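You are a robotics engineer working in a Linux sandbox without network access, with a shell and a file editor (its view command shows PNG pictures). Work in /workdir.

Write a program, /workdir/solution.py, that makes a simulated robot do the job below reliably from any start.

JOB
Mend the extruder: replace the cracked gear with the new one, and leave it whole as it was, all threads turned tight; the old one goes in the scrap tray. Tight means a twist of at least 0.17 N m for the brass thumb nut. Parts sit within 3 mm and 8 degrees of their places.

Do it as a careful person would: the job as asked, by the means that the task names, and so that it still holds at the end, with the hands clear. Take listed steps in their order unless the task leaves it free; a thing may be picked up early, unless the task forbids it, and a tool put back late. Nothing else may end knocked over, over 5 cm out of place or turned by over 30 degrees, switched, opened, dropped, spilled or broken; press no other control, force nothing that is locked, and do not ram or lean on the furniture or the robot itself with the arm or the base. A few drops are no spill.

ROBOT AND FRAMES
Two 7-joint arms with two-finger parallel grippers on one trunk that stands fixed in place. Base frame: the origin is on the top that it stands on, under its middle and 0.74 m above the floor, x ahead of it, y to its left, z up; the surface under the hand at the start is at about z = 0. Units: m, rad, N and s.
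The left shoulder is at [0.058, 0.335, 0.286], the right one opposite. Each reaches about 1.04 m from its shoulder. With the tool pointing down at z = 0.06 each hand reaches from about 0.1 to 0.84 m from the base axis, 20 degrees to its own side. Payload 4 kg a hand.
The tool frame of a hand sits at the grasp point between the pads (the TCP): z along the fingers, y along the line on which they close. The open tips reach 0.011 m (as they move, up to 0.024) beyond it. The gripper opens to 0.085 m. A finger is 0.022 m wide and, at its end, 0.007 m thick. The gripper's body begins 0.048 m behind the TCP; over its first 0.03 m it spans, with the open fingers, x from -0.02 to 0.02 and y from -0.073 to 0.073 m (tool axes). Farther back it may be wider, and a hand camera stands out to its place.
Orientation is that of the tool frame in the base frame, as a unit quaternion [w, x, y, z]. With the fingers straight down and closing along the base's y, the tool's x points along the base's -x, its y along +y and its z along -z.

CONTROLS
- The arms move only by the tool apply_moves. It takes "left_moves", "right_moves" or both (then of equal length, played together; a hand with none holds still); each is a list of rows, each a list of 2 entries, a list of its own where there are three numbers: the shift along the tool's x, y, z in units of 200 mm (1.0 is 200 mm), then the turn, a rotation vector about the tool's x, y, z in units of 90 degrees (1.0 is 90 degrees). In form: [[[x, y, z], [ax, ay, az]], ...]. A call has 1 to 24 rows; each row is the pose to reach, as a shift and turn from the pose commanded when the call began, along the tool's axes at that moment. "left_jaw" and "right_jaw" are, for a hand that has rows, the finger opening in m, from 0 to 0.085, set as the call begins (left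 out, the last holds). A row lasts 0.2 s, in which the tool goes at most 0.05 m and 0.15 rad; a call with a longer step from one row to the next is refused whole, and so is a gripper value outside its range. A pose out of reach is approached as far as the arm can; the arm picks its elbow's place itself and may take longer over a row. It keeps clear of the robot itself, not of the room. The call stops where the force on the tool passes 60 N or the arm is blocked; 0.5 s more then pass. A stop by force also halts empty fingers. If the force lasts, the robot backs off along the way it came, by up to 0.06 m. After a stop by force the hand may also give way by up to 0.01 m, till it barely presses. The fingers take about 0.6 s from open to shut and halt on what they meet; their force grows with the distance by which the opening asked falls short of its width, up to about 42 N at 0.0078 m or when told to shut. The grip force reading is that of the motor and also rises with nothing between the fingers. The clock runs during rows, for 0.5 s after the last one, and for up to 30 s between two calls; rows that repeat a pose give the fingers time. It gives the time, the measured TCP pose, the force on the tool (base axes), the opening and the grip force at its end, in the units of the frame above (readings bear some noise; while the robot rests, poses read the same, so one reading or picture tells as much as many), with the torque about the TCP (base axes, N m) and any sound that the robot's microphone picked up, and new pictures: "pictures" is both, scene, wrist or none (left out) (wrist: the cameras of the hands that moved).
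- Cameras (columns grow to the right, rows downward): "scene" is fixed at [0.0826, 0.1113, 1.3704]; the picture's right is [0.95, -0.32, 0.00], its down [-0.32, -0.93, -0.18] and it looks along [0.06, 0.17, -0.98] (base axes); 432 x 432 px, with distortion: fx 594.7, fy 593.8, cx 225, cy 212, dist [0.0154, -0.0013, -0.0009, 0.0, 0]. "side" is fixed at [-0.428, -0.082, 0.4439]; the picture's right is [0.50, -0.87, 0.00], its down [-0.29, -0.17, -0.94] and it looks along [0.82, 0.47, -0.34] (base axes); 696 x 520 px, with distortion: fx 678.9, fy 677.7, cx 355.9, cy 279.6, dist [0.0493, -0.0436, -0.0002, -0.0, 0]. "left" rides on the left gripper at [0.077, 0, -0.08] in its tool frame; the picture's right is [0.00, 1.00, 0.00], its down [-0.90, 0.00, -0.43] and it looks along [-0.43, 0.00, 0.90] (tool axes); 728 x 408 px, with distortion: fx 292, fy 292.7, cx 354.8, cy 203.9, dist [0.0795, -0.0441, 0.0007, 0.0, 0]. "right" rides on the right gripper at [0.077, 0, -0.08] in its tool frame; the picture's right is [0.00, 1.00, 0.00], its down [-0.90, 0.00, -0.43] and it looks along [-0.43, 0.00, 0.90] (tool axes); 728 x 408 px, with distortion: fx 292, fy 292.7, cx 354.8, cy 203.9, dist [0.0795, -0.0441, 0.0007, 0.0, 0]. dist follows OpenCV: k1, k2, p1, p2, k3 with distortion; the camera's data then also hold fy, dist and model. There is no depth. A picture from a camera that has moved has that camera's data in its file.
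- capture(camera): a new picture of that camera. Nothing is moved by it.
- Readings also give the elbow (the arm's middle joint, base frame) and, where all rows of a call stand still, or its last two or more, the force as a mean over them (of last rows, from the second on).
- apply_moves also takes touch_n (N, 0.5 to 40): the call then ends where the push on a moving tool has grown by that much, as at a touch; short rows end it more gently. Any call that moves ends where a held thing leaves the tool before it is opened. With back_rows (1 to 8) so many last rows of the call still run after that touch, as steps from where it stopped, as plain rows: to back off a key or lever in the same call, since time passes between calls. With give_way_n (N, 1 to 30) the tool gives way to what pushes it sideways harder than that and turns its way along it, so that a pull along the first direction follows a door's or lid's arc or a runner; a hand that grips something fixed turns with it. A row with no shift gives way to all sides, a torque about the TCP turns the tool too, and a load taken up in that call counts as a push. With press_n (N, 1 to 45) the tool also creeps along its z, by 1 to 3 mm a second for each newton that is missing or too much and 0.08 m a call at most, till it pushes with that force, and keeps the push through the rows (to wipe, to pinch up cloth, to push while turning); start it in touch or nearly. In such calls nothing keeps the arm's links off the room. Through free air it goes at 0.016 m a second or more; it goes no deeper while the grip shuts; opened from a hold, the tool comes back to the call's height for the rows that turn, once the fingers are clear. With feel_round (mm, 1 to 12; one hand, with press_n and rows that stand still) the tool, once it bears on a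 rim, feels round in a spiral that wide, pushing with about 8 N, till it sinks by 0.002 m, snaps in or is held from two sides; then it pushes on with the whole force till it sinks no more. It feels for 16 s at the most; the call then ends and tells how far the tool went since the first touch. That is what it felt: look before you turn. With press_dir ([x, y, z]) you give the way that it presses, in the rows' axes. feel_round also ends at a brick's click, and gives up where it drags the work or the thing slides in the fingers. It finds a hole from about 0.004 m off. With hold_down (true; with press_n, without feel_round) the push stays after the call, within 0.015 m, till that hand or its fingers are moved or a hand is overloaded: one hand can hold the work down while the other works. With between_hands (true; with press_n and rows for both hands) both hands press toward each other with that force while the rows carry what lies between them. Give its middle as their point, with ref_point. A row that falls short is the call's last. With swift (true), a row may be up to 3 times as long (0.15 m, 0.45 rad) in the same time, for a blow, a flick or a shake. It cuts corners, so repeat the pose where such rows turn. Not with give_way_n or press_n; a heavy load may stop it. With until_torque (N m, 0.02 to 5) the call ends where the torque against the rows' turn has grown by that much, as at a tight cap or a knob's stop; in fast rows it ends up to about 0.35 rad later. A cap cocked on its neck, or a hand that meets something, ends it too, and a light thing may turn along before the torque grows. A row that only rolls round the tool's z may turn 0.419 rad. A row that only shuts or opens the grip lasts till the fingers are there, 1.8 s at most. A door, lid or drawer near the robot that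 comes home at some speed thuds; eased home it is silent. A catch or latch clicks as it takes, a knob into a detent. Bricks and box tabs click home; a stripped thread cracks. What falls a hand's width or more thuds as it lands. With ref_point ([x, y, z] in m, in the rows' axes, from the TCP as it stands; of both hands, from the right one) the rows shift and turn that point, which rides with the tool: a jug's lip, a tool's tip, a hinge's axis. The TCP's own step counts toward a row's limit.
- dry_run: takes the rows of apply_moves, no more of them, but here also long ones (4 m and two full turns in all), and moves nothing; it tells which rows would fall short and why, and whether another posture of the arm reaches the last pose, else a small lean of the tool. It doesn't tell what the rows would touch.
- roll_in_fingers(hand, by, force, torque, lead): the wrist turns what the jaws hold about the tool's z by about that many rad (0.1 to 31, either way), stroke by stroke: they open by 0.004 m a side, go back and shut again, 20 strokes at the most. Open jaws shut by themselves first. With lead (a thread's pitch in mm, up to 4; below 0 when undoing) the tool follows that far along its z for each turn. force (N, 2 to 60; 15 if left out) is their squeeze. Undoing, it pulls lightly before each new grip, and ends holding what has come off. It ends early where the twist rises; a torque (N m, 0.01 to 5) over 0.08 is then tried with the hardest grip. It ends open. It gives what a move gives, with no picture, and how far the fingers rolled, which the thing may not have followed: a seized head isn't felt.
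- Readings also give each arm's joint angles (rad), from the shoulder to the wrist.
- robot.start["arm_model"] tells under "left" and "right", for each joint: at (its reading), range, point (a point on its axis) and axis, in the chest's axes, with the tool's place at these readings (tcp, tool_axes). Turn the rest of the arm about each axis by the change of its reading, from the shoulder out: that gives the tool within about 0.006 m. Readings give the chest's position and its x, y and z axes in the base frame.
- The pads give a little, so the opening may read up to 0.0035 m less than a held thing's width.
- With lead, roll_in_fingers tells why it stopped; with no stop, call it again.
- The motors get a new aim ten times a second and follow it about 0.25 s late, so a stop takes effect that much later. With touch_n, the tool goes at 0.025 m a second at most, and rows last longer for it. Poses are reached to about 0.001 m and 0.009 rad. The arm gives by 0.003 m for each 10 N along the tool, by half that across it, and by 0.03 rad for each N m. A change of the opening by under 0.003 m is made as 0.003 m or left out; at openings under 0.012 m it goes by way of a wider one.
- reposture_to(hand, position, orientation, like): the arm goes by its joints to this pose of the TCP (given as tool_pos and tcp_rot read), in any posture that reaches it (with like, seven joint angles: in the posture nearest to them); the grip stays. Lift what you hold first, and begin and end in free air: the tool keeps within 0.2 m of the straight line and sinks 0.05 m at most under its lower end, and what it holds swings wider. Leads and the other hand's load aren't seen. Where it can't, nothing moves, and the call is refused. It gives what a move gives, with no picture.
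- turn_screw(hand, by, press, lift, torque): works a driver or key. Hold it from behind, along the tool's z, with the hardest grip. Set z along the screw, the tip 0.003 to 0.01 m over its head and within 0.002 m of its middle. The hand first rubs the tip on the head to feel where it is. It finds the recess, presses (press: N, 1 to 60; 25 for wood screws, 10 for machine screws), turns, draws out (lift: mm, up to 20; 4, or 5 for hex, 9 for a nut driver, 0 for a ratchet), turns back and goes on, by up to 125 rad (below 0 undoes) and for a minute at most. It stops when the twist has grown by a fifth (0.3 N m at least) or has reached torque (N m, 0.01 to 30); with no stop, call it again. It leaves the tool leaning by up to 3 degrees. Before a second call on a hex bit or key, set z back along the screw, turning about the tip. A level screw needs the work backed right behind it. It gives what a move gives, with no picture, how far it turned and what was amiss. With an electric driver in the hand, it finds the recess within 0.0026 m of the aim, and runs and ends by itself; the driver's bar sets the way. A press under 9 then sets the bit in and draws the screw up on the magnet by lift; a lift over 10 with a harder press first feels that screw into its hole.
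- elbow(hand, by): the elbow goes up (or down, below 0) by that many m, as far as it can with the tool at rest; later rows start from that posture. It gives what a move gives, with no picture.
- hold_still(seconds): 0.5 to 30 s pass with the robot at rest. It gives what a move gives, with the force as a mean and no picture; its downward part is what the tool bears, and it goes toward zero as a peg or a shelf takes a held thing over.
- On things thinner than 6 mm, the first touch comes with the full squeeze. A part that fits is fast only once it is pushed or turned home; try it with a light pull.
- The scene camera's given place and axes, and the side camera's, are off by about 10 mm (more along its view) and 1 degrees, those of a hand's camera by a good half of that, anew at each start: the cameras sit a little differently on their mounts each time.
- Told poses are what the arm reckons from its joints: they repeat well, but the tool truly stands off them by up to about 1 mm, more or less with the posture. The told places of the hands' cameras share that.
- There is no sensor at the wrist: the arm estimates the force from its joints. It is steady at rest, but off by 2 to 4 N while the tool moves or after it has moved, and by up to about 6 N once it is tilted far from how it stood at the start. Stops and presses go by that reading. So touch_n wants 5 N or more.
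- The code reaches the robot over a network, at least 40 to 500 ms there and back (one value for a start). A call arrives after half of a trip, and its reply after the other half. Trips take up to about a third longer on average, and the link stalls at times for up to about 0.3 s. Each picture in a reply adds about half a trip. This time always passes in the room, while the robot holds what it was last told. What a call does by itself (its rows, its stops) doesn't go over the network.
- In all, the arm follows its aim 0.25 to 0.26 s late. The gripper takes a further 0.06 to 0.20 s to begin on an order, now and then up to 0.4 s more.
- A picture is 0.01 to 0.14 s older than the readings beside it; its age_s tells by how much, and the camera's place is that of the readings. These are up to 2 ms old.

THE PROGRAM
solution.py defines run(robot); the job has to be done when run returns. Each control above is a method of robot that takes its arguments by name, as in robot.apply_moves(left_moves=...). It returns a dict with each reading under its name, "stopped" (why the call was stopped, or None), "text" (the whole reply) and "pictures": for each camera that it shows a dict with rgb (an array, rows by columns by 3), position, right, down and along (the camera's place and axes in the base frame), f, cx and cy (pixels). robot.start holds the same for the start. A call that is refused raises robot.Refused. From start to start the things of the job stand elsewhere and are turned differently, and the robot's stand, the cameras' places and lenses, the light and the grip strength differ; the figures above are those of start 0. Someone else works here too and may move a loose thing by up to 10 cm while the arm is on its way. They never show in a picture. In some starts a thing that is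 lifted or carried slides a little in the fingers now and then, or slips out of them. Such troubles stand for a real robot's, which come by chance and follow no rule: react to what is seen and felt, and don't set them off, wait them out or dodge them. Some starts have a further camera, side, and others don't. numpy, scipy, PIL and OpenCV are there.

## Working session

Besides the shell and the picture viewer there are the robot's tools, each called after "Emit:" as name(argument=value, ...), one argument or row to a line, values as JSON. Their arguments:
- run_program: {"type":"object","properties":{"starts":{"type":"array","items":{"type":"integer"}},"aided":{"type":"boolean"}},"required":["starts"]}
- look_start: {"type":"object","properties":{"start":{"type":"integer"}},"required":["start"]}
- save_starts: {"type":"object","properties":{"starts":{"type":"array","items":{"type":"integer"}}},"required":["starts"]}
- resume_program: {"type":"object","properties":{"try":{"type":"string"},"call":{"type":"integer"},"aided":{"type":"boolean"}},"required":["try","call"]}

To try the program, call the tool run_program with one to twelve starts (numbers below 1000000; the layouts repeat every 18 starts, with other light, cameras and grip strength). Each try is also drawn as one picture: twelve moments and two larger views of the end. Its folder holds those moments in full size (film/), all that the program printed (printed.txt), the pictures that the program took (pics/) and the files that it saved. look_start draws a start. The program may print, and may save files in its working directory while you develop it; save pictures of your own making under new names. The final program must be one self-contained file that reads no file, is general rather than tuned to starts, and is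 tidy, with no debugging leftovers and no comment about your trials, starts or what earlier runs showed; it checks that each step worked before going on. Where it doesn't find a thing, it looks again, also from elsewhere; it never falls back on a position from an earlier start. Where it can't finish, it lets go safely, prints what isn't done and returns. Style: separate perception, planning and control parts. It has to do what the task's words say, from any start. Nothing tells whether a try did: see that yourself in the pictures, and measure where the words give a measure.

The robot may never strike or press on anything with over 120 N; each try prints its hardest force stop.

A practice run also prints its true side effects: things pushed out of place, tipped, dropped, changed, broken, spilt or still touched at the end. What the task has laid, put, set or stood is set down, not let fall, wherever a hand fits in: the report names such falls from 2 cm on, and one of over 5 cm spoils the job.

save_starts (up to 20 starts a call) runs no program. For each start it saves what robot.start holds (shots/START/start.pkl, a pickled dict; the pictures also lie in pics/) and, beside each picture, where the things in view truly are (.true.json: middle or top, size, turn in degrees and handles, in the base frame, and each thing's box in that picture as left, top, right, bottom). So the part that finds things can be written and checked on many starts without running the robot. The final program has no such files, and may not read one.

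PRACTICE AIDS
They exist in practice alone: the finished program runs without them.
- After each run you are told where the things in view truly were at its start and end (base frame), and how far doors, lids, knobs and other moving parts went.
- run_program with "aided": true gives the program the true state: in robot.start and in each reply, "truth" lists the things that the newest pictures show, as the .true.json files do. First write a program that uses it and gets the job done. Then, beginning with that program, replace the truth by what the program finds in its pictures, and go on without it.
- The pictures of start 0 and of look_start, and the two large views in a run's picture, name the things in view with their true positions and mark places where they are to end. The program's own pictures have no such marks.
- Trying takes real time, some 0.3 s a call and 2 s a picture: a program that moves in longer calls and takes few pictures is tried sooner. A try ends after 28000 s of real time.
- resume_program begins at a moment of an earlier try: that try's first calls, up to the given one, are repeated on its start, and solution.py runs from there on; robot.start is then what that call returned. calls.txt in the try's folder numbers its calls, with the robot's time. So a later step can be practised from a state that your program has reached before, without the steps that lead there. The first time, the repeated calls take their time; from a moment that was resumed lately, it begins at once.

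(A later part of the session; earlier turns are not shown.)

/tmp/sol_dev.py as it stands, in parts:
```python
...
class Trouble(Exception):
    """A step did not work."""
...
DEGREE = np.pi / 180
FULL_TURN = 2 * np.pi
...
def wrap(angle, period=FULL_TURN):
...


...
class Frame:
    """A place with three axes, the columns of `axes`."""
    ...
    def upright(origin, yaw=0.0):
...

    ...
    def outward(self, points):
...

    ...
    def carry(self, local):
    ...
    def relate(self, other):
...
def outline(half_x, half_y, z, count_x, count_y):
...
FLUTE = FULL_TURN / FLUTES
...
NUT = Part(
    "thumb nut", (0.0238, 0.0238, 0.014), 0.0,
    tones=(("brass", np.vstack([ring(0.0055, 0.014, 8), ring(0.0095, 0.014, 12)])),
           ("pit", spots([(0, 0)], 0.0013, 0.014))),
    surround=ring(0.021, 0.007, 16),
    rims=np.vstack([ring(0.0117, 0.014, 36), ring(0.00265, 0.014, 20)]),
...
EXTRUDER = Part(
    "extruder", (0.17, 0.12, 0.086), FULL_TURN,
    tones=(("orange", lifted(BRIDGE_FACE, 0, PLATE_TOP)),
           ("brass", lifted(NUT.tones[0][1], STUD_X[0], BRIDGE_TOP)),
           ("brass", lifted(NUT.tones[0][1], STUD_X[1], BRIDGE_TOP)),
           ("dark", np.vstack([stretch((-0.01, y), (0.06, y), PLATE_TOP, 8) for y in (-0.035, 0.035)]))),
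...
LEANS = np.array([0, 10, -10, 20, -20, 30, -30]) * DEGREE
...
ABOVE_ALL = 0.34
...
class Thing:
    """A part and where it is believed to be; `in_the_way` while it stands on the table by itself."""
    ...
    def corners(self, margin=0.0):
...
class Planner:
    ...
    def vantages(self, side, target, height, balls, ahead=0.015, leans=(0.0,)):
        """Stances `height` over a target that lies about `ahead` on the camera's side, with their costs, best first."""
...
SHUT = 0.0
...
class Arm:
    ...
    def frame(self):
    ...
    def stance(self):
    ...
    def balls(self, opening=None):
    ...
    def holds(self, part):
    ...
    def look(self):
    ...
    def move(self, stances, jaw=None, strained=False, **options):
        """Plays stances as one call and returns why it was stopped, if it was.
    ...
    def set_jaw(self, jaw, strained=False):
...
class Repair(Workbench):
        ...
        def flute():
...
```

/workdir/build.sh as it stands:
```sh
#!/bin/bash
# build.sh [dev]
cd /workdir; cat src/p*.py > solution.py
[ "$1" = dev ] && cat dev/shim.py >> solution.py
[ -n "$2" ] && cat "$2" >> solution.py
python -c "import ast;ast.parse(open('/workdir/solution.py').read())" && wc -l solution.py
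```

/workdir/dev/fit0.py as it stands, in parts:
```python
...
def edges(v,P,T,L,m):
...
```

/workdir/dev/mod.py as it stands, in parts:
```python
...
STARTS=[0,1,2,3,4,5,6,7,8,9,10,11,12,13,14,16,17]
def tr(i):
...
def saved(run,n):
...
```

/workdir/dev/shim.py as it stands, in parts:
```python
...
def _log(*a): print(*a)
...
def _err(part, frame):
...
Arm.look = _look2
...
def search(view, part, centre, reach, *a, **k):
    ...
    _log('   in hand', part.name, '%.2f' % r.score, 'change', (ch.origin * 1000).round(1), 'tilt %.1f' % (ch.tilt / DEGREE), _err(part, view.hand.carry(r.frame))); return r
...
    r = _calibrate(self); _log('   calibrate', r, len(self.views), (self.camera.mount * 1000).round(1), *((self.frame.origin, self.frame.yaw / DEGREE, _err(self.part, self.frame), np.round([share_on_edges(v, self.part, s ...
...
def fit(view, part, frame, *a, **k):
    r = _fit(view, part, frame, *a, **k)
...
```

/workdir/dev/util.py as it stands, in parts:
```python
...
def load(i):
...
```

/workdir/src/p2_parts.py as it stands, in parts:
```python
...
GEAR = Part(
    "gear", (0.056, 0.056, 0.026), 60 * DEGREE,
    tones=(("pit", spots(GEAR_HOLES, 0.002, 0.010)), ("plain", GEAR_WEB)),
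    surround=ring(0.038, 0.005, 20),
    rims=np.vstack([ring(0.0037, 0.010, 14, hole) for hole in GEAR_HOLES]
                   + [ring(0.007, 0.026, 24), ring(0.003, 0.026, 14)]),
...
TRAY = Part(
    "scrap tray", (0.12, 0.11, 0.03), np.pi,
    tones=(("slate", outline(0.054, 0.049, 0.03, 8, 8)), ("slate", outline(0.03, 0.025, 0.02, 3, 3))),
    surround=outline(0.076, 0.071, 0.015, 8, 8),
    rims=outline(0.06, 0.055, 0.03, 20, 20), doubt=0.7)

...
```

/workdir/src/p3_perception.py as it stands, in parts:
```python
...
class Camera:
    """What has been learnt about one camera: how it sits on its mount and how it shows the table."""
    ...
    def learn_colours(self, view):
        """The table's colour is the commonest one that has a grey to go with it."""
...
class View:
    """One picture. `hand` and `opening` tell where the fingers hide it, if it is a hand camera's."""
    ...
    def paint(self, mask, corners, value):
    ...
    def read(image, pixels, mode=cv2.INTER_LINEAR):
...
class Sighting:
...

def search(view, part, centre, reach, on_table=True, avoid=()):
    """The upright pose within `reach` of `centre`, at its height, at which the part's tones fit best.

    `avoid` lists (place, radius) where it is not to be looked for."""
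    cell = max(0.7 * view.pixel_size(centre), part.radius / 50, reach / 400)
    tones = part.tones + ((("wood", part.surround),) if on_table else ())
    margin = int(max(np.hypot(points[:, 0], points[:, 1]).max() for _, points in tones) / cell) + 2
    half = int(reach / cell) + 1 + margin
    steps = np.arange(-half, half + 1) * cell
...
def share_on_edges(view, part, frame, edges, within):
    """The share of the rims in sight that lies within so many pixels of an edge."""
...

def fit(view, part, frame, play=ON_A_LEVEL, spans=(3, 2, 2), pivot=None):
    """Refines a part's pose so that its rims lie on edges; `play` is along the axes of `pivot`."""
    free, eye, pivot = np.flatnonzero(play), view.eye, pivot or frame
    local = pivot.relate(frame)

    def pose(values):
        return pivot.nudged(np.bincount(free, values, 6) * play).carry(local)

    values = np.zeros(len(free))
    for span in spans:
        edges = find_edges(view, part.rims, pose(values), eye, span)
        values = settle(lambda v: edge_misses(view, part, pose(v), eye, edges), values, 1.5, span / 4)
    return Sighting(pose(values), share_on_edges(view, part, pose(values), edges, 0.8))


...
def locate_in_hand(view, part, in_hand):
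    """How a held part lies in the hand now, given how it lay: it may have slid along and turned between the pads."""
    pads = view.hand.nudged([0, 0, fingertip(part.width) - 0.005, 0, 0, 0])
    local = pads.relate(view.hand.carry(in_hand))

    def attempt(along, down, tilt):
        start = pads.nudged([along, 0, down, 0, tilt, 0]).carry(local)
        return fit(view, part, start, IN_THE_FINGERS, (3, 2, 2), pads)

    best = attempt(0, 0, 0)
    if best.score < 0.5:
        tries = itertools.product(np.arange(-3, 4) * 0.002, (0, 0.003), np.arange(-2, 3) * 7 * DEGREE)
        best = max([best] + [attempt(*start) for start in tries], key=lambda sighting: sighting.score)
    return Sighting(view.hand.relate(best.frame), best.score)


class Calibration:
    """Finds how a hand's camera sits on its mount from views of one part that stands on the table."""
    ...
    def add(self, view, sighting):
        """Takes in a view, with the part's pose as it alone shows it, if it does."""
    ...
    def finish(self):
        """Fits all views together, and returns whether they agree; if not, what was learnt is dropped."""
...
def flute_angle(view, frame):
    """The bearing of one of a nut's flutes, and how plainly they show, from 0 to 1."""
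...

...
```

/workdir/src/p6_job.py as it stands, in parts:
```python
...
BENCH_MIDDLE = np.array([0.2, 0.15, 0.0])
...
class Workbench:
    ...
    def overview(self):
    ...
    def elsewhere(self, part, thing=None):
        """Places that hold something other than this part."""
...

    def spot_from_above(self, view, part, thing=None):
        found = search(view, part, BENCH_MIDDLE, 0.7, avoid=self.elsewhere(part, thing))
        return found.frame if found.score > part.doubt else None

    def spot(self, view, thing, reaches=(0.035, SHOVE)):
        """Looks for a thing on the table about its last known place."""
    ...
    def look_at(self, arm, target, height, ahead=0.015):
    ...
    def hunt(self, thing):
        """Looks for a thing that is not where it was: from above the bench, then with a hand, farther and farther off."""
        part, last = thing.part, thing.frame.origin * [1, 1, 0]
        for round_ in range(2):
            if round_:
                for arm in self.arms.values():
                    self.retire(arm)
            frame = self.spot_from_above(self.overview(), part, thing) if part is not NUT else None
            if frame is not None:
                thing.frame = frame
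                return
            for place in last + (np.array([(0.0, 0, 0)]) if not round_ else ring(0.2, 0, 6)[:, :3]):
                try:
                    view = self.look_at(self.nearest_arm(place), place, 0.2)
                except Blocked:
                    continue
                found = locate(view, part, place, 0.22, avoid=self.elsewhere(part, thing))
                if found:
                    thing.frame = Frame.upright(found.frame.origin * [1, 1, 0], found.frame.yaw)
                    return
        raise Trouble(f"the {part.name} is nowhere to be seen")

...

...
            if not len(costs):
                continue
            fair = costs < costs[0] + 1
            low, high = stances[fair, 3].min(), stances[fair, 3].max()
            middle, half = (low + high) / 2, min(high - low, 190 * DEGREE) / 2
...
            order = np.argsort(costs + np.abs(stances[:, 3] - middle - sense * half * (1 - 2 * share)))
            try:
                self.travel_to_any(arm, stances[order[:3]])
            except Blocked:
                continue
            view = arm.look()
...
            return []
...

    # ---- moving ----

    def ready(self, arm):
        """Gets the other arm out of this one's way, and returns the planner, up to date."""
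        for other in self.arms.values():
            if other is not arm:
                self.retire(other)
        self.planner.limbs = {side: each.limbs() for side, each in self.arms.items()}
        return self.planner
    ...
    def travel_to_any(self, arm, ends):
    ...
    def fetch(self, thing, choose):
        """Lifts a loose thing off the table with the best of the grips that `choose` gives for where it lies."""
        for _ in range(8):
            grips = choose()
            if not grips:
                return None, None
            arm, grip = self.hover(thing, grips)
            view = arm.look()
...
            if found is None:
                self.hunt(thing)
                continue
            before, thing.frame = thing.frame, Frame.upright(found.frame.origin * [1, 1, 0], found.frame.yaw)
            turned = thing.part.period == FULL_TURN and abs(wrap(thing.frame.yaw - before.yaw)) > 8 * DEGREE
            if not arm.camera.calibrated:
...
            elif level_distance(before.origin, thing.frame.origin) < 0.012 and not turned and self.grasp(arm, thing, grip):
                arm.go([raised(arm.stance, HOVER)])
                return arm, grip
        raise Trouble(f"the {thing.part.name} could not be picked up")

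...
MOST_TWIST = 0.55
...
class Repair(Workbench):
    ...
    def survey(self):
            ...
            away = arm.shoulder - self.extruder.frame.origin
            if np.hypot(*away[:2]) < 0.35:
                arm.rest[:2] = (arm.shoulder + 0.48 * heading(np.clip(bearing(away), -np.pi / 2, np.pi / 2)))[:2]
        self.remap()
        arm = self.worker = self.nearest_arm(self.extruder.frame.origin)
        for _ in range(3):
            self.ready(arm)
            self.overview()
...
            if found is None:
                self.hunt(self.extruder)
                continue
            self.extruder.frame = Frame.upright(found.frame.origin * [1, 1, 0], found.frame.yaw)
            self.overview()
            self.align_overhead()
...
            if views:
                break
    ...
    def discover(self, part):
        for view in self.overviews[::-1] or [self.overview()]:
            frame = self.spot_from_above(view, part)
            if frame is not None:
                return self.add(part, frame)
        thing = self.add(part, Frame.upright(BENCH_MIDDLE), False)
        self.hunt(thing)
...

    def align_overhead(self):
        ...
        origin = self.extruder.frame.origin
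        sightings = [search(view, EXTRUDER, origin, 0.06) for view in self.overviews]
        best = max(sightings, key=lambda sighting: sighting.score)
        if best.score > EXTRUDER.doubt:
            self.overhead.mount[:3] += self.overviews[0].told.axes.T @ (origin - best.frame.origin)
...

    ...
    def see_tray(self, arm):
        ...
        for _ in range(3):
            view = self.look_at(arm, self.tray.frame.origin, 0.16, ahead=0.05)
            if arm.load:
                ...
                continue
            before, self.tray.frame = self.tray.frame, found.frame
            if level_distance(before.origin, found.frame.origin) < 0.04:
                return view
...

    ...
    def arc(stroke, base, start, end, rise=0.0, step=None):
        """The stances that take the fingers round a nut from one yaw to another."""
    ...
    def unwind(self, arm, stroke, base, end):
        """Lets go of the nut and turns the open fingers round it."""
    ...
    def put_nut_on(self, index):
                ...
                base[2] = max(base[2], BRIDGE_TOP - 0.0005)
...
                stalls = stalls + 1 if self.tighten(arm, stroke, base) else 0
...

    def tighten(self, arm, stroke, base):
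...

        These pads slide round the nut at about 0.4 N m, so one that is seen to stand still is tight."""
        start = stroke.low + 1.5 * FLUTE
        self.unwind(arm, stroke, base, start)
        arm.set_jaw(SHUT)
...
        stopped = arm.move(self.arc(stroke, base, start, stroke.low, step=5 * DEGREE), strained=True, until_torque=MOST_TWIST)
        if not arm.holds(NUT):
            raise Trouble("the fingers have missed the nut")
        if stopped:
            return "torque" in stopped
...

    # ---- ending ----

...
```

```bash
cd /workdir && python - <<'EOF'
p='src/p6_job.py'; s=open(p).read()
a=s.index('    def calibrate_on('); b=s.index('    # ---- moving ----')
s=s[:a]+'''    def calibrate_on(self, arm, thing, view, sighting):
        """Views a thing from several more sides, to learn where it is and how the hand's camera sits.

        Returns the views if that has worked."""
        calibration = Calibration(arm.camera, thing.part)
        calibration.add(view, sighting)
        sense = None
        for height, along, share in ((0.13, 0, 0), (0.06, 0.05, 0), (0.06, -0.05, 0), (0.08, 0, 0.5),
                                     (0.06, -0.05, 1), (0.06, 0.05, 1)):
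            target = thing.frame.outward([along, 0, thing.part.size[2]])
            stances, costs = self.ready(arm).vantages(arm.side, target, height, arm.balls(), leans=LEANS)
            if not len(costs):
                continue
            fair = costs < costs[0] + 1
            low, high = stances[fair, 3].min(), stances[fair, 3].max()
            middle, half = (low + high) / 2, min(high - low, 190 * DEGREE) / 2
            sense = sense or (1 if arm.stance[3] > middle else -1)
            order = np.argsort(costs + np.abs(stances[:, 3] - middle - sense * half * (1 - 2 * share)))
            try:
                self.travel_to_any(arm, stances[order[:3]])
            except Blocked:
                continue
            view = arm.look()
            calibration.add(view, self.spot(view, thing, (0.035,)))
            thing.frame = calibration.frame
        if not calibration.finish():
            return []
        thing.frame = calibration.frame
        return calibration.views

'''+s[b:]
s=s.replace('''            found = self.spot(arm.look(), thing)
            if found is None:''','''            view = arm.look()
            found = self.spot(view, thing)
            if found is None:''')
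s=s.replace("self.calibrate_on(arm, thing)\n","self.calibrate_on(arm, thing, view, found)\n")
s=s.replace('''            found = self.spot(self.look_at(arm, self.extruder.frame.origin, ABOVE_ALL), self.extruder, (0.1,))
''','''            view = self.look_at(arm, self.extruder.frame.origin, ABOVE_ALL)
            found = self.spot(view, self.extruder, (0.1,))
''')
s=s.replace("views = self.calibrate_on(arm, self.extruder)","views = self.calibrate_on(arm, self.extruder, view, found)")
s=s.replace("if turned > self.thread_lengths[index] - FULL_TURN:","if turned >= self.thread_lengths[index]:")
a=s.index('        def flute():'); b=s.index('    # ---- ending ----')
s=s[:a]+'''        start = stroke.low + 1.5 * FLUTE
        self.unwind(arm, stroke, base, start)
        arm.set_jaw(SHUT)
        before = arm.look()
        stopped = arm.move(self.arc(stroke, base, start, stroke.low, step=5 * DEGREE), strained=True, until_torque=MOST_TWIST)
        if not arm.holds(NUT):
            raise Trouble("the fingers have missed the nut")
        if stopped:
            return "torque" in stopped
        return stood_still(before, arm.look(), base)

'''+s[b:]
open(p,'w').write(s)
p='src/p3_perception.py'; s=open(p).read()
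s=s.rstrip('\n')+'''


def stood_still(before, after, base):
    """Whether a gripped nut whose underside is at `base` has kept its bearing while the hand turned."""
    in_hand = before.hand.relate(fit(before, NUT, Frame.upright(base), spans=(5, 3, 2, 2)).frame)
    angles, plainness = zip(*[flute_angle(view, view.hand.carry(in_hand)) for view in (before, after)])
    return min(plainness) > 0.25 and abs(wrap(angles[1] - angles[0], FLUTE)) < FLUTE / 5


'''
open(p,'w').write(s)
p='dev/shim.py'; s=open(p).read()
s=s.replace("_search, _locate, _lih, _calibrate, _fit = search, locate, locate_in_hand, calibrate, fit","_search, _locate, _lih, _calibrate, _fit = search, locate, locate_in_hand, Calibration.finish, fit")
a=s.index('def calibrate('); b=s.index('def fit(')
s=s[:a]+'''def _cal2(self):
    r = _calibrate(self); _log('   calibrate', r, len(self.views), (self.camera.mount * 1000).round(1), *((self.frame.origin, self.frame.yaw / DEGREE, _err(self.part, self.frame), np.round([share_on_edges(v, self.part, self.frame, e, 1.2) for v, e in self.edges.items()], 2)) if self.frame else ('NONE',))); return r
Calibration.finish = _cal2
'''+s[b:]
open(p,'w').write(s)
EOF
./build.sh dev; grep -n -B1 -A1 "flute" runs/017_start2/printed.txt | grep -v '^--' | cut -c1-150 | head -60; grep -h -B1 "search scrap tray reach 0.13" runs/017_start*/printed.txt runs/015_start0/printed.txt | cut -c1-150; cat dev/ov.py dev/see.py
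```

```text
1877 solution.py
365-#331 t656.6 r set_jaw<tighten<put_nut_on n1 {'right_jaw': 0.0} p[0.1053 0.217  0.0991] y-60.9 l0.2 o0.0243 g35 F[-1.4, -3.8, 2.0] q7 -2.38  
366:#332 capture right look<flute<tighten
367:   flute 2.2 q 0.12 true 32.0 z 0.079 err -7.3
368-#333 t658.8 r tighten<put_nut_on n7 {'until_torque': 0.55} p[0.1054 0.2172 0.099 ] y-94.6 l-0.3 o0.0243 g35 F[-2.0, -2.6, 1.6] q7 -2.88  
369:#334 capture right look<flute<tighten
370:   flute -5.3 q 0.58 true -2.0 z 0.079 err -3.3
371-#335 t661.5 r unwind<put_nut_on n8 {'right_jaw': 0.035} p[0.1081 0.2178 0.0998] y1.1 l0.3 o0.0352 g0 F[-0.1, -0.9, -0.3] q7 -1.85  
374-#338 t667.7 r set_jaw<tighten<put_nut_on n1 {'right_jaw': 0.0} p[0.1049 0.2177 0.0989] y-61.1 l-0.1 o0.0240 g35 F[1.7, -1.3, 1.5] q7 -2.45  
375:#339 capture right look<flute<tighten
376:   flute 3.0 q 0.43 true -99.0 z 0.079 err -10.5
377-#340 t669.8 r tighten<put_nut_on n7 {'until_torque': 0.55} p[0.1055 0.2179 0.0989] y-95.1 l0.1 o0.0240 g34 F[-1.0, 1.9, 1.1] q7 -2.90  
378:#341 capture right look<flute<tighten
379:   flute 1.5 q 0.76 true -133.0 z 0.079 err -0.5
380-#342 t671.8 r unwind<tighten<put_nut_on n5 {'right_jaw': 0.035} p[0.106  0.2178 0.0991] y-61.0 l0.2 o0.0347 g0 F[0.7, -0.7, 1.4] q7 -2.42  
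381-#343 t673.0 r set_jaw<tighten<put_nut_on n1 {'right_jaw': 0.0} p[0.1056 0.2171 0.0994] y-61.2 l0.1 o0.0237 g34 F[-1.5, -2.1, 1.7] q7 -2.42  
382:#344 capture right look<flute<tighten
383:   flute -9.0 q 0.58 true -134.0 z 0.079 err -10.0
384-#345 t675.1 r tighten<put_nut_on n7 {'until_torque': 0.55} p[0.1055 0.2171 0.0994] y-94.9 l-0.2 o0.0237 g35 F[-1.1, -2.7, 1.3] q7 -2.90  
385:#346 capture right look<flute<tighten
386:   flute -10.0 q 0.28 true -168.0 z 0.079 err 0.5
387-#347 t677.3 r unwind<put_nut_on n6 {'right_jaw': 0.035} p[0.1063 0.218  0.0992] y-46.8 l-0.1 o0.0347 g0 F[-0.3, -2.1, 1.8] q7 -2.38  
446-#402 t848.6 r set_jaw<tighten<put_nut_on n1 {'right_jaw': 0.0} p[0.1154 0.1106 0.1016] y48.7 l20.0 o0.0243 g35 F[2.0, -3.7, 2.2] q7 -0.81  
447:#403 capture right look<flute<tighten
448:   flute 8.9 q 0.77 true -12.0 z 0.079 err -1.6
449-#404 t850.7 r tighten<put_nut_on n7 {'until_torque': 0.55} p[0.1175 0.107  0.1015] y15.4 l20.0 o0.0243 g35 F[1.7, -1.7, 0.5] q7 -1.18  
450:#405 capture right look<flute<tighten
451:   flute -2.0 q 0.72 true -45.0 z 0.079 err -2.0
452-#406 t855.0 r unwind<put_nut_on n16 {'right_jaw': 0.035} p[0.1084 0.1118 0.102 ] y119.6 l20.1 o0.0352 g0 F[0.5, -1.2, 1.9] q7 -0.05  
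455-#409 t862.8 r set_jaw<tighten<put_nut_on n1 {'right_jaw': 0.0} p[0.1148 0.1103 0.1016] y49.0 l20.0 o0.0240 g35 F[2.0, -3.7, 1.9] q7 -0.82  
456:#410 capture right look<flute<tighten
457:   flute 5.7 q 0.78 true -150.0 z 0.079 err -1.8
458-#411 t864.9 r tighten<put_nut_on n7 {'until_torque': 0.55} p[0.1171 0.1068 0.1014] y15.2 l19.9 o0.0240 g36 F[-0.9, -3.0, 1.3] q7 -1.19  
459:#412 capture right look<flute<tighten
460:   flute -5.5 q 0.61 true 177.0 z 0.079 err -2.5
461-#413 t869.1 r unwind<put_nut_on n16 {'right_jaw': 0.035} p[0.1071 0.1118 0.1022] y119.6 l19.9 o0.0347 g0 F[-1.1, 0.1, 1.6] q7 -0.06  
464-#416 t876.6 r set_jaw<tighten<put_nut_on n1 {'right_jaw': 0.0} p[0.1157 0.111  0.1012] y49.0 l19.8 o0.0243 g34 F[1.3, -2.3, 1.4] q7 -0.82  
465:#417 capture right look<flute<tighten
466:   flute 4.8 q 0.76 true 75.0 z 0.079 err -2.7
467-#418 t879.1 r tighten<put_nut_on n7 {'until_torque': 0.55} p[0.1168 0.1069 0.1011] y15.8 l20.3 o0.0237 g36 F[-0.3, -3.3, 1.4] q7 -1.18  
468:#419 capture right look<flute<tighten
469:   flute 6.7 q 0.33 true 63.0 z 0.079 err 11.2
470-#420 t881.6 r unwind<tighten<put_nut_on n8 {'right_jaw': 0.035} p[0.1145 0.1107 0.102 ] y48.8 l20.3 o0.0347 g0 F[0.2, -0.5, 1.7] q7 -0.83  
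471-#421 t882.9 r set_jaw<tighten<put_nut_on n1 {'right_jaw': 0.0} p[0.1151 0.1107 0.1021] y48.8 l20.3 o0.0237 g35 F[2.4, -3.6, 2.0] q7 -0.83  
472:#422 capture right look<flute<tighten
473:   flute -6.7 q 0.78 true 63.0 z 0.079 err -2.2
474-#423 t885.4 r tighten<put_nut_on n7 {'until_torque': 0.55} p[0.1173 0.1071 0.1016] y15.5 l19.9 o0.0240 g35 F[1.0, -2.9, 0.8] q7 -1.18  
475:#424 capture right look<flute<tighten
476:   flute 10.5 q 0.77 true 57.0 z 0.079 err -1.5
477-#425 t889.7 r unwind<put_nut_on n16 {'right_jaw': 0.035} p[0.1074 0.112  0.1013] y119.5 l20.1 o0.0347 g0 F[0.2, -1.0, 3.2] q7 -0.06  
480-#428 t898.7 r set_jaw<tighten<put_nut_on n1 {'right_jaw': 0.0} p[0.1152 0.1103 0.1021] y49.1 l19.8 o0.0240 g35 F[2.0, -3.0, 1.4] q7 -0.84  
481:#429 capture right look<flute<tighten
482:   flute -3.9 q 0.25 true 57.0 z 0.079 err 6.6
483-#430 t901.2 r tighten<put_nut_on n7 {'until_torque': 0.55} p[0.118  0.1072 0.1013] y15.5 l20.1 o0.0240 g35 F[0.5, -0.9, 1.5] q7 -1.19  
484:#431 capture right look<flute<tighten
485:   flute 2.2 q 0.30 true 57.0 z 0.079 err -9.8
486-#432 t905.3 r unwind<put_nut_on n16 {'right_jaw': 0.035} p[0.1076 0.1119 0.1013] y119.6 l20.3 o0.0347 g0 F[0.7, -1.4, 1.2] q7 -0.06  
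489-#435 t912.9 r set_jaw<tighten<put_nut_on n1 {'right_jaw': 0.0} p[0.1154 0.1104 0.1018] y48.5 l20.1 o0.0240 g35 F[0.9, -2.2, 1.2] q7 -0.84  
490:#436 capture right look<flute<tighten
491:   flute 10.1 q 0.77 true 57.0 z 0.079 err -1.9
492-#437 t916.2 r tighten<put_nut_on n7 {'until_torque': 0.55} p[0.1182 0.107  0.1013] y15.2 l19.6 o0.0240 g34 F[2.3, -3.0, 2.5] q7 -1.21  
#175 capture right look<look_at<see_tray
   search scrap tray reach 0.13 score 0.66 [ 0.1055 -0.1818  0.    ] ERR [-1.5  0.2  0. ] yaw -6.2 (true tilt 0)
--
#185 capture right look<look_at<see_tray
   search scrap tray reach 0.13 score 0.84 [ 0.1061 -0.1791  0.    ] ERR [-0.9  2.9 -0. ] yaw -2.8 (true tilt 0)
--
#135 capture right look<look_at<see_tray
   search scrap tray reach 0.13 score 0.84 [0.3585 0.4213 0.    ] ERR [-2.5  0.3  0. ] yaw -2.8 (true tilt 0)
--
#144 capture right look<look_at<see_tray
   search scrap tray reach 0.13 score 0.55 [0.3585 0.4156 0.    ] ERR [-2.5 -5.4 -0. ] yaw -90.0 (true tilt 0)
--
#175 capture left picture<look<_look2<look_at
   search scrap tray reach 0.13 score 0.57 [0.4943 0.4588 0.    ] ERR [-3.7 -5.2  0. ] yaw 89.4 (true tilt 0)
--
#184 capture left picture<look<_look2<look_at
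   search scrap tray reach 0.13 score 0.70 [0.4927 0.4555 0.    ] ERR [-5.3 -8.5  0. ] yaw 89.4 (true tilt 0)
# ov.py RUN part N... : overlay of true pose (blue) with the saved mount
from mod import *
run,name=sys.argv[1:3]; part=dict(nut=NUT,gear=GEAR,bridge=BRIDGE,ex=EXTRUDER,tray=TRAY)[name]; key=dict(nut='nut',gear='gear',bridge='bridge',ex='bridge',tray='scrap')[name]
ims=[]
for n in sys.argv[3:]:
    v,d=saved(run,n); t=min([t for t in d['truth'] if key in t['name']],key=lambda t:np.linalg.norm(v.hand.origin-t['centre']))
    f=Frame.upright(np.array(t['centre'])-[0,0,0.055 if name=='ex' else part.size[2]/2],t['yaw']*DEGREE)
    if name in('ex','tray'): im=draw(v,[(part,f)],1)
    else: im=draw(v,[(part,f)],3,(275,170,435,330) if name!='bridge' else (275,100,435,330))
    cv2.putText(im,n,(5,20),0,.7,(0,0,255),2); ims.append(im)
sheet(ims,2 if name in('ex','tray') else 3)
# see.py RUN N [N...] : crops of saved wrist views
import sys,pickle,cv2,numpy as np
run=sys.argv[1]; ims=[]
full='full' in sys.argv
for n in [a for a in sys.argv[2:] if a!='full']:
    d=pickle.load(open('/workdir/runs/%s/v%03d.pkl'%(run,int(n)),'rb')); im=np.asarray(d['picture']['rgb'])[:,:,::-1]
    im=im.copy() if full else cv2.resize(im[170:330,275:435],None,fx=3,fy=3,interpolation=cv2.INTER_CUBIC)
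    cv2.putText(im,n,(5,20),0,.7,(0,0,255),2); ims.append(im)
cols=2 if full else 3
while len(ims)%cols: ims.append(np.zeros_like(ims[0]))
cv2.imwrite('/workdir/pics/m1.png',np.vstack([np.hstack(ims[i:i+cols]) for i in range(0,len(ims),cols)]))
```

```bash
cd /workdir && cat > dev/t12.py <<'EOF'
from mod import *
import re
np.set_printoptions(precision=1,suppress=True,linewidth=200)
GOOD={'017_start2':np.array([-3.7,2.3,-15.3,-6.8,0.1,1.5])/1000}
rng=np.random.default_rng(1)
for run in sys.argv[1:]:
    ns=[int(m) for m in re.findall(r'#(\d+) capture \w+ look<(?:flute<)?tighten',open('/workdir/runs/%s/printed.txt'%run).read())]
    for a,b in zip(ns[::2],ns[1::2]):
        (va,da),(vb,db)=saved(run,a),saved(run,b)
        ta,tb=[min([t for t in d['truth'] if 'nut' in t['name']],key=lambda t:np.linalg.norm(v.hand.origin-t['centre'])) for v,d in((va,da),(vb,db))]
        out=[]
        for mount in (da['mount'],GOOD.get(run,da['mount'])):
            va.camera.mount=vb.camera.mount=mount
            res=[]
            for k in range(8):
                base=np.r_[np.array(ta['centre'][:2])+rng.normal(0,.0005,2),0.0715]
                f=fit(va,NUT,Frame.upright(base),spans=(5,3,2,2)); ih=va.hand.relate(f.frame)
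                r=[flute_angle(v,v.hand.carry(ih)) for v in(va,vb)]
                res.append((wrap(r[1][0]-r[0][0],FLUTE)/DEGREE,r[0][1]*10,r[1][1]*10,f.score*10))
            res=np.array(res); out.append('%s q%s q%s s%s'%(res[:,0],res[:,1].min().round(1),res[:,2].min().round(1),res[:,3].min().round(1)))
        print(run,a,'true %.0f'%(wrap((tb['yaw']-ta['yaw'])*DEGREE)/DEGREE),*out,sep=' | ')
EOF
python dev/t12.py 017_start2 017_start5; python dev/ov.py 017_start5 tray 135 144; cp pics/m1.png pics/m2.png; python dev/ov.py 015_start0 tray 175 184; python - <<'EOF'
import cv2,numpy as np
cv2.imwrite('/workdir/pics/m1.png',np.vstack([cv2.imread('/workdir/pics/m2.png'),cv2.imread('/workdir/pics/m1.png')]))
EOF
```

```text
017_start2 | 332 | true -34 | [-11.1 -11.2 -11.2 -11.   11.2 -11.1  11.2 -11.2] q7.4 q7.4 s6.1 | [ 11.2 -11.1 -11.2 -11.  -11.1 -10.9 -11.1  11.2] q6.9 q7.5 s7.3
017_start2 | 339 | true -34 | [10.8 10.6 10.7 10.7 10.7 10.7 10.6 10.6] q6.3 q6.6 s2.8 | [10.6 10.6 10.6 10.6 10.5 10.5 10.5 10.6] q6.9 q7.3 s7.2
017_start2 | 344 | true -34 | [-11.  -11.  -11.  -10.9 -11.  -10.9 -11.  -11. ] q7.5 q7.5 s5.5 | [10.7 10.6 10.7 10.7 10.7 10.7 10.7 10.6] q7.0 q6.3 s6.5
017_start2 | 403 | true -33 | [-11.  -10.5 -10.5 -10.6 -10.6 -11.2 -11.2 -10.6] q7.5 q7.5 s4.1 | [-10.7 -11.2 -10.9 -11.2 -11.  -11.  -10.9 -11.1] q6.8 q7.3 s5.1
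017_start2 | 410 | true -33 | [-10.4  -9.6 -10.2 -10.5 -10.2 -10.3  -9.5  -9.9] q7.6 q6.2 s4.4 | [-10.  -10.1 -10.  -10.  -10.2  -9.9 -10.   -9.9] q7.2 q7.0 s6.1
017_start2 | 417 | true -12 | [10.9 10.4 10.7 10.1 10.6 10.1 10.5 10.2] q7.4 q2.1 s5.1 | [-4.4 -4.5 -4.5 -4.  -4.  -4.4 -5.  -4.1] q7.0 q1.8 s6.7
017_start2 | 422 | true -6 | [-4.9 -6.2 -5.4 -4.6 -4.7 -5.4 -5.2 -4.7] q2.8 q4.4 s1.6 | [-5.3 -5.4 -5.3 -5.4 -5.5 -5.4 -5.4 -5.3] q7.6 q6.6 s6.3
017_start2 | 429 | true 0 | [ 2.   2.3  8.2  1.6 10.2  1.6  1.   1.7] q3.4 q2.0 s1.2 | [1.7 1.4 1.4 1.4 1.4 1.4 1.5 1.3] q7.1 q6.2 s5.1
017_start2 | 436 | true 0 | [0.9 1.6 1.3 1.6 1.  0.8 0.5 1.3] q7.6 q6.5 s3.9 | [0.6 0.9 0.6 0.7 0.6 0.4 0.4 0.7] q7.1 q6.6 s5.0
017_start2 | 441 | true -1 | [ 0.4  0.5 -0.3 -0.1 -0.2  0.2  0.4 -0. ] q7.5 q6.7 s4.1 | [-0.9 -0.6 -1.3 -0.6 -1.  -1.3 -0.9 -0.5] q7.2 q6.3 s4.1
017_start2 | 448 | true 0 | [-1.  -1.  -1.2 -1.3 -1.  -1.3 -2.  -0.9] q7.3 q5.7 s4.4 | [-0.5 -0.6 -0.6 -0.6 -0.6 -0.6 -0.5 -0.7] q7.4 q6.4 s6.1
017_start2 | 455 | true -1 | [ 0.1 -0.8 -0.5 -0.5 -0.5 -0.5 -0.9 -0.4] q7.5 q7.1 s5.1 | [-0.3 -0.3 -0.1 -0.3 -0.3 -0.4 -0.3 -0.2] q7.4 q7.4 s5.6
017_start2 | 460 | true 0 | [-1.  -0.7 -0.9 -0.9 -1.1 -0.9 -0.8 -0.7] q7.5 q4.2 s5.1 | [-0.6 -0.5 -0.6 -0.6 -0.6 -0.5 -0.5 -0.5] q7.3 q5.6 s6.0
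017_start5 | 218 | true -24 | [-2.4 -2.4 -2.4 -2.4 -2.5 -2.4 -2.4 -2.4] q5.6 q7.2 s6.2 | [-2.4 -2.4 -2.4 -2.4 -2.5 -2.4 -2.4 -2.3] q5.5 q7.2 s7.2
017_start5 | 223 | true 0 | [0.5 0.3 0.3 0.3 0.6 0.5 0.5 0.2] q6.3 q6.6 s6.6 | [0.5 0.2 0.3 0.4 0.2 0.3 0.3 0.3] q6.2 q6.6 s6.8
017_start5 | 268 | true -14 | [8.7 8.8 8.8 8.7 8.7 8.6 8.8 8.8] q6.4 q7.1 s5.5 | [8.7 8.7 8.8 8.8 8.7 8.7 8.7 8.7] q6.5 q7.1 s6.8
017_start5 | 275 | true -1 | [-1.2 -1.2 -1.2 -1.  -1.2 -1.  -1.1 -1.1] q5.7 q4.7 s6.3 | [-1.1 -1.3 -1.  -1.2 -1.1 -1.  -1.2 -1.2] q5.8 q4.7 s6.6
017_start5 | 280 | true 0 | [0.2 0.2 0.2 0.2 0.2 0.2 0.1 0.2] q6.1 q7.4 s5.9 | [0.2 0.2 0.2 0.2 0.2 0.3 0.2 0.2] q6.1 q7.4 s6.1
```

View /workdir/pics/m1.png

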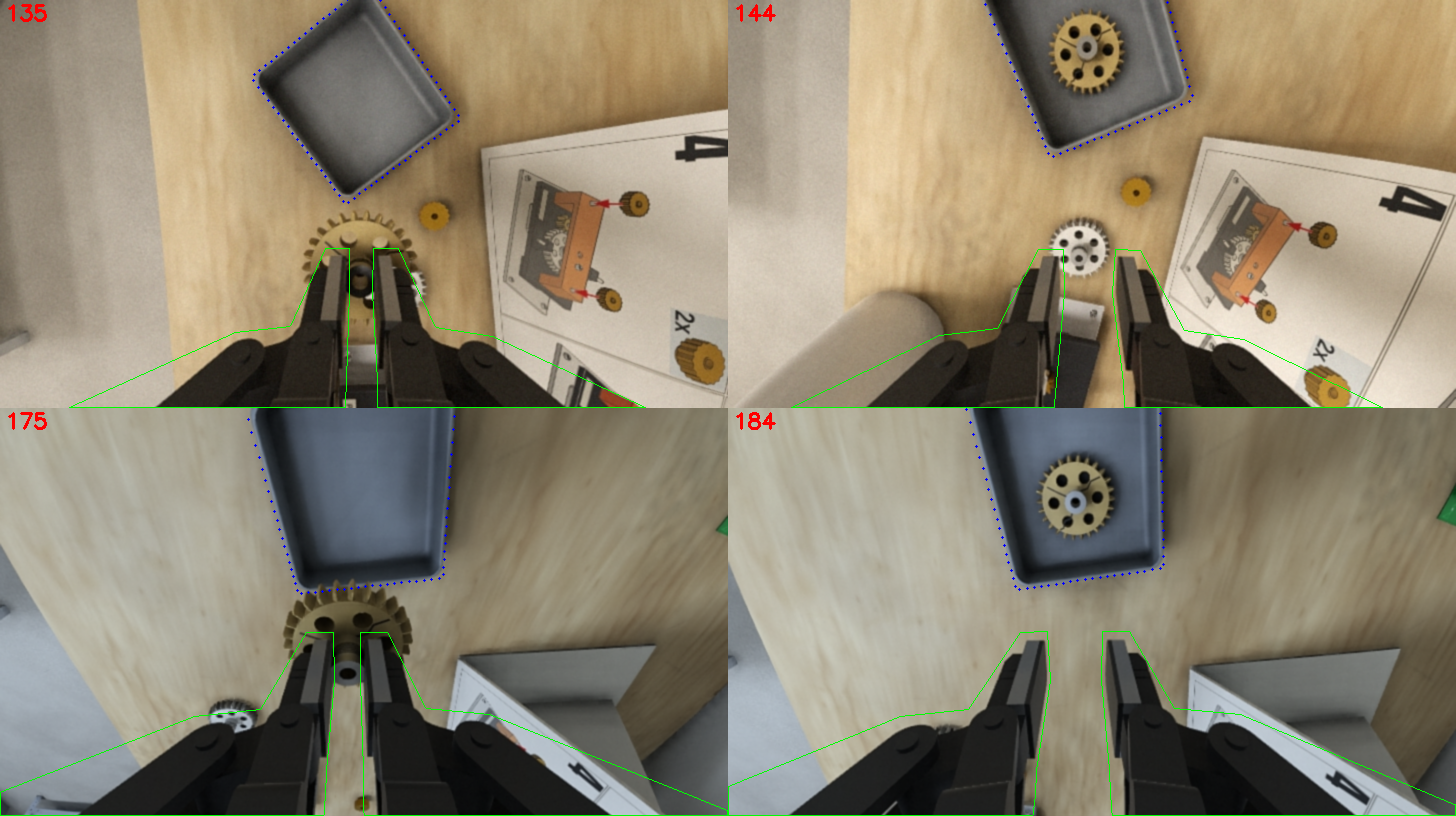

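```bash
cd /workdir && python - <<'EOF'
p='src/p2_parts.py'; s=open(p).read()
s=s.replace('''tones=(("slate", outline(0.054, 0.049, 0.03, 8, 8)), ("slate", outline(0.03, 0.025, 0.02, 3, 3))),
    surround=outline(0.076, 0.071, 0.015, 8, 8),
    rims=outline(0.06, 0.055, 0.03, 20, 20), doubt=0.7)''','''tones=(("slate", outline(0.053, 0.048, 0.03, 8, 8)), ("slate", outline(0.041, 0.036, 0.02, 4, 4))),
    surround=outline(0.072, 0.067, 0.02, 8, 8),
    rims=outline(0.058, 0.053, 0.03, 20, 20), doubt=0.7)''')
open(p,'w').write(s)
p='src/p6_job.py'; s=open(p).read()
s=s.replace("view = self.look_at(arm, self.tray.frame.origin, 0.16, ahead=0.05)","view = self.look_at(arm, self.tray.frame.origin, 0.2, ahead=0.03)")
open(p,'w').write(s)
EOF
cat > dev/t13.py <<'EOF'
from mod import *
np.set_printoptions(precision=1,suppress=True,linewidth=200)
for run,n in (('017_start5',135),('017_start5',144),('015_start0',175),('015_start0',184),('017_start2',175),('017_start2',185)):
    v,d=saved(run,n); t=[t for t in d['truth'] if 'scrap' in t['name']][0]; F=Frame.upright([*t['centre'][:2],0],t['yaw']*DEGREE)
    if d['load']: v.paint(v.clear,Thing(GEAR,v.hand.carry(Frame(*d['in_hand']))).corners(0.003),0)
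    r=search(v,TRAY,F.origin+[.01,.02,0],0.13); f=fit(v,TRAY,r.frame,spans=(8,5,3,2))
    print(run,n,'%.2f'%r.score,(r.frame.origin-F.origin)*1000,'%.1f'%(wrap(r.frame.yaw-F.yaw,np.pi)/DEGREE),'| fit %.2f'%f.score,(f.frame.origin-F.origin)*1000,'%.1f'%(wrap(f.frame.yaw-F.yaw,np.pi)/DEGREE))
for i in STARTS:
    st=load(i); T=tr(i); cam=Camera(); v=View(st['pictures']['scene'],cam); cam.learn_colours(v); F=Frame.upright([*T['scrap tray']['centre'][:2],0],T['scrap tray']['yaw']*DEGREE)
    r=search(v,TRAY,BENCH_MIDDLE,0.7); r2=search(v,TRAY,BENCH_MIDDLE,0.7,avoid=[(F.origin,0.1)])
    print(i,'%.2f'%r.score,(r.frame.origin-F.origin)*1000,'%.1f'%(wrap(r.frame.yaw-F.yaw,np.pi)/DEGREE),'second %.2f'%r2.score,r2.frame.origin*100)
EOF
python dev/t13.py
```

```text
017_start5 135 0.88 [-1.1  1.8  0. ] -6.2 | fit 0.76 [-0.2  0.4  0. ] 0.4
017_start5 144 0.56 [-3.  -7.7  0. ] -88.3 | fit 0.69 [ 3.5 -3.8  0. ] -89.3
015_start0 175 0.58 [-1.7 -2.5  0. ] 89.4 | fit 0.27 [-3.6  0.1  0. ] 87.5
015_start0 184 0.82 [-5.3 -8.   0. ] 89.4 | fit 0.50 [-5.1 -1.6  0. ] 89.6
017_start2 175 0.68 [-2.5 -0.5  0. ] -4.5 | fit 0.53 [-1.3 -2.1  0. ] -0.8
017_start2 185 0.91 [-0.7  4.8  0. ] -1.1 | fit 0.61 [-1.8  2.1  0. ] -0.9
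0 1.00 [ 9.6 15.3  0. ] -7.0 second 0.43 [2.4 0.8 0. ]
1 1.00 [-28.3 -20.2   0. ] -5.5 second 0.47 [-2.7 -2.1  0. ]
2 1.00 [-24.9 -25.8   0. ] -7.1 second 0.66 [-2.8 -2.   0. ]
3 1.00 [ 9.3 -3.2  0. ] -1.3 second 0.54 [-1.5 -1.3  0. ]
4 1.00 [-15.5  -0.9   0. ] -6.9 second 0.52 [-2.6 -1.1  0. ]
5 1.00 [ 4.4 -5.2  0. ] -6.6 second 0.47 [39.9 22.7  0. ]
6 0.69 [-15.9 -18.6   0. ] 1.5 second 0.58 [-1.  -3.2  0. ]
7 0.75 [4.3 1.5 0. ] -4.2 second 0.60 [-0.4 -0.4  0. ]
8 1.00 [22.2  0.8  0. ] -7.3 second 0.48 [0.6 0.3 0. ]
9 0.97 [ -5.4 -14.3   0. ] 0.5 second 0.51 [-0.9 -2.1  0. ]
10 1.00 [  6. -15.   0.] -4.9 second 0.47 [43.8 77.6  0. ]
11 1.00 [ 8.  -1.2  0. ] -2.8 second 0.46 [-10.4  31.9   0. ]
12 0.54 [-421.1 -570.2    0. ] -18.7 second 0.54 [-2.1 -3.3  0. ]
13 1.00 [-17.2  16.6   0. ] 87.7 second 0.45 [-2.3  2.6  0. ]
14 1.00 [ -0.4 -21.6   0. ] -6.2 second 0.57 [-1.  -4.4  0. ]
16 1.00 [-34.9  -4.7   0. ] 87.0 second 0.54 [-3.6 -0.6  0. ]
17 1.00 [ -2.8 -27.5   0. ] -2.5 second 0.54 [41.8 19.3  0. ]
```

```bash
cd /workdir && python - <<'EOF'
p='src/p6_job.py'; s=open(p).read()
s=s.replace('''            before, self.tray.frame = self.tray.frame, found.frame
''','''            before, self.tray.frame = self.tray.frame, fit(view, TRAY, found.frame, spans=(8, 5, 3, 2)).frame
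''')
s=s.replace('''        for view in self.overviews[::-1] or [self.overview()]:
            frame = self.spot_from_above(view, part)
            if frame is not None:
                return self.add(part, frame)
''','''        frame = self.spot_from_above(self.overviews[::-1] or [self.overview()], part)
        if frame is not None:
            return self.add(part, frame)
''')
s=s.replace('''    def spot_from_above(self, view, part, thing=None):
        found = search(view, part, BENCH_MIDDLE, 0.7, avoid=self.elsewhere(part, thing))
        return found.frame if found.score > part.doubt else None
''','''    def spot_from_above(self, views, part, thing=None):
        found = best_of(search(view, part, BENCH_MIDDLE, 0.7, avoid=self.elsewhere(part, thing)) for view in views)
        return found.frame if found.score > part.doubt else None
''')
s=s.replace("self.spot_from_above(self.overview(), part, thing)","self.spot_from_above([self.overview()], part, thing)")
s=s.replace('''        sightings = [search(view, EXTRUDER, origin, 0.06) for view in self.overviews]
        best = max(sightings, key=lambda sighting: sighting.score)
''','''        best = best_of(search(view, EXTRUDER, origin, 0.06) for view in self.overviews)
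''')
open(p,'w').write(s)
p='src/p3_perception.py'; s=open(p).read()
s=s.replace('''def search(view, part, centre''','''def best_of(sightings):
    return max(sightings, key=lambda sighting: sighting.score)


def search(view, part, centre''')
s=s.replace("best = max([best] + [attempt(*start) for start in tries], key=lambda sighting: sighting.score)","best = best_of([best] + [attempt(*start) for start in tries])")
open(p,'w').write(s)
EOF
./build.sh dev
```

```text
1879 solution.py
```

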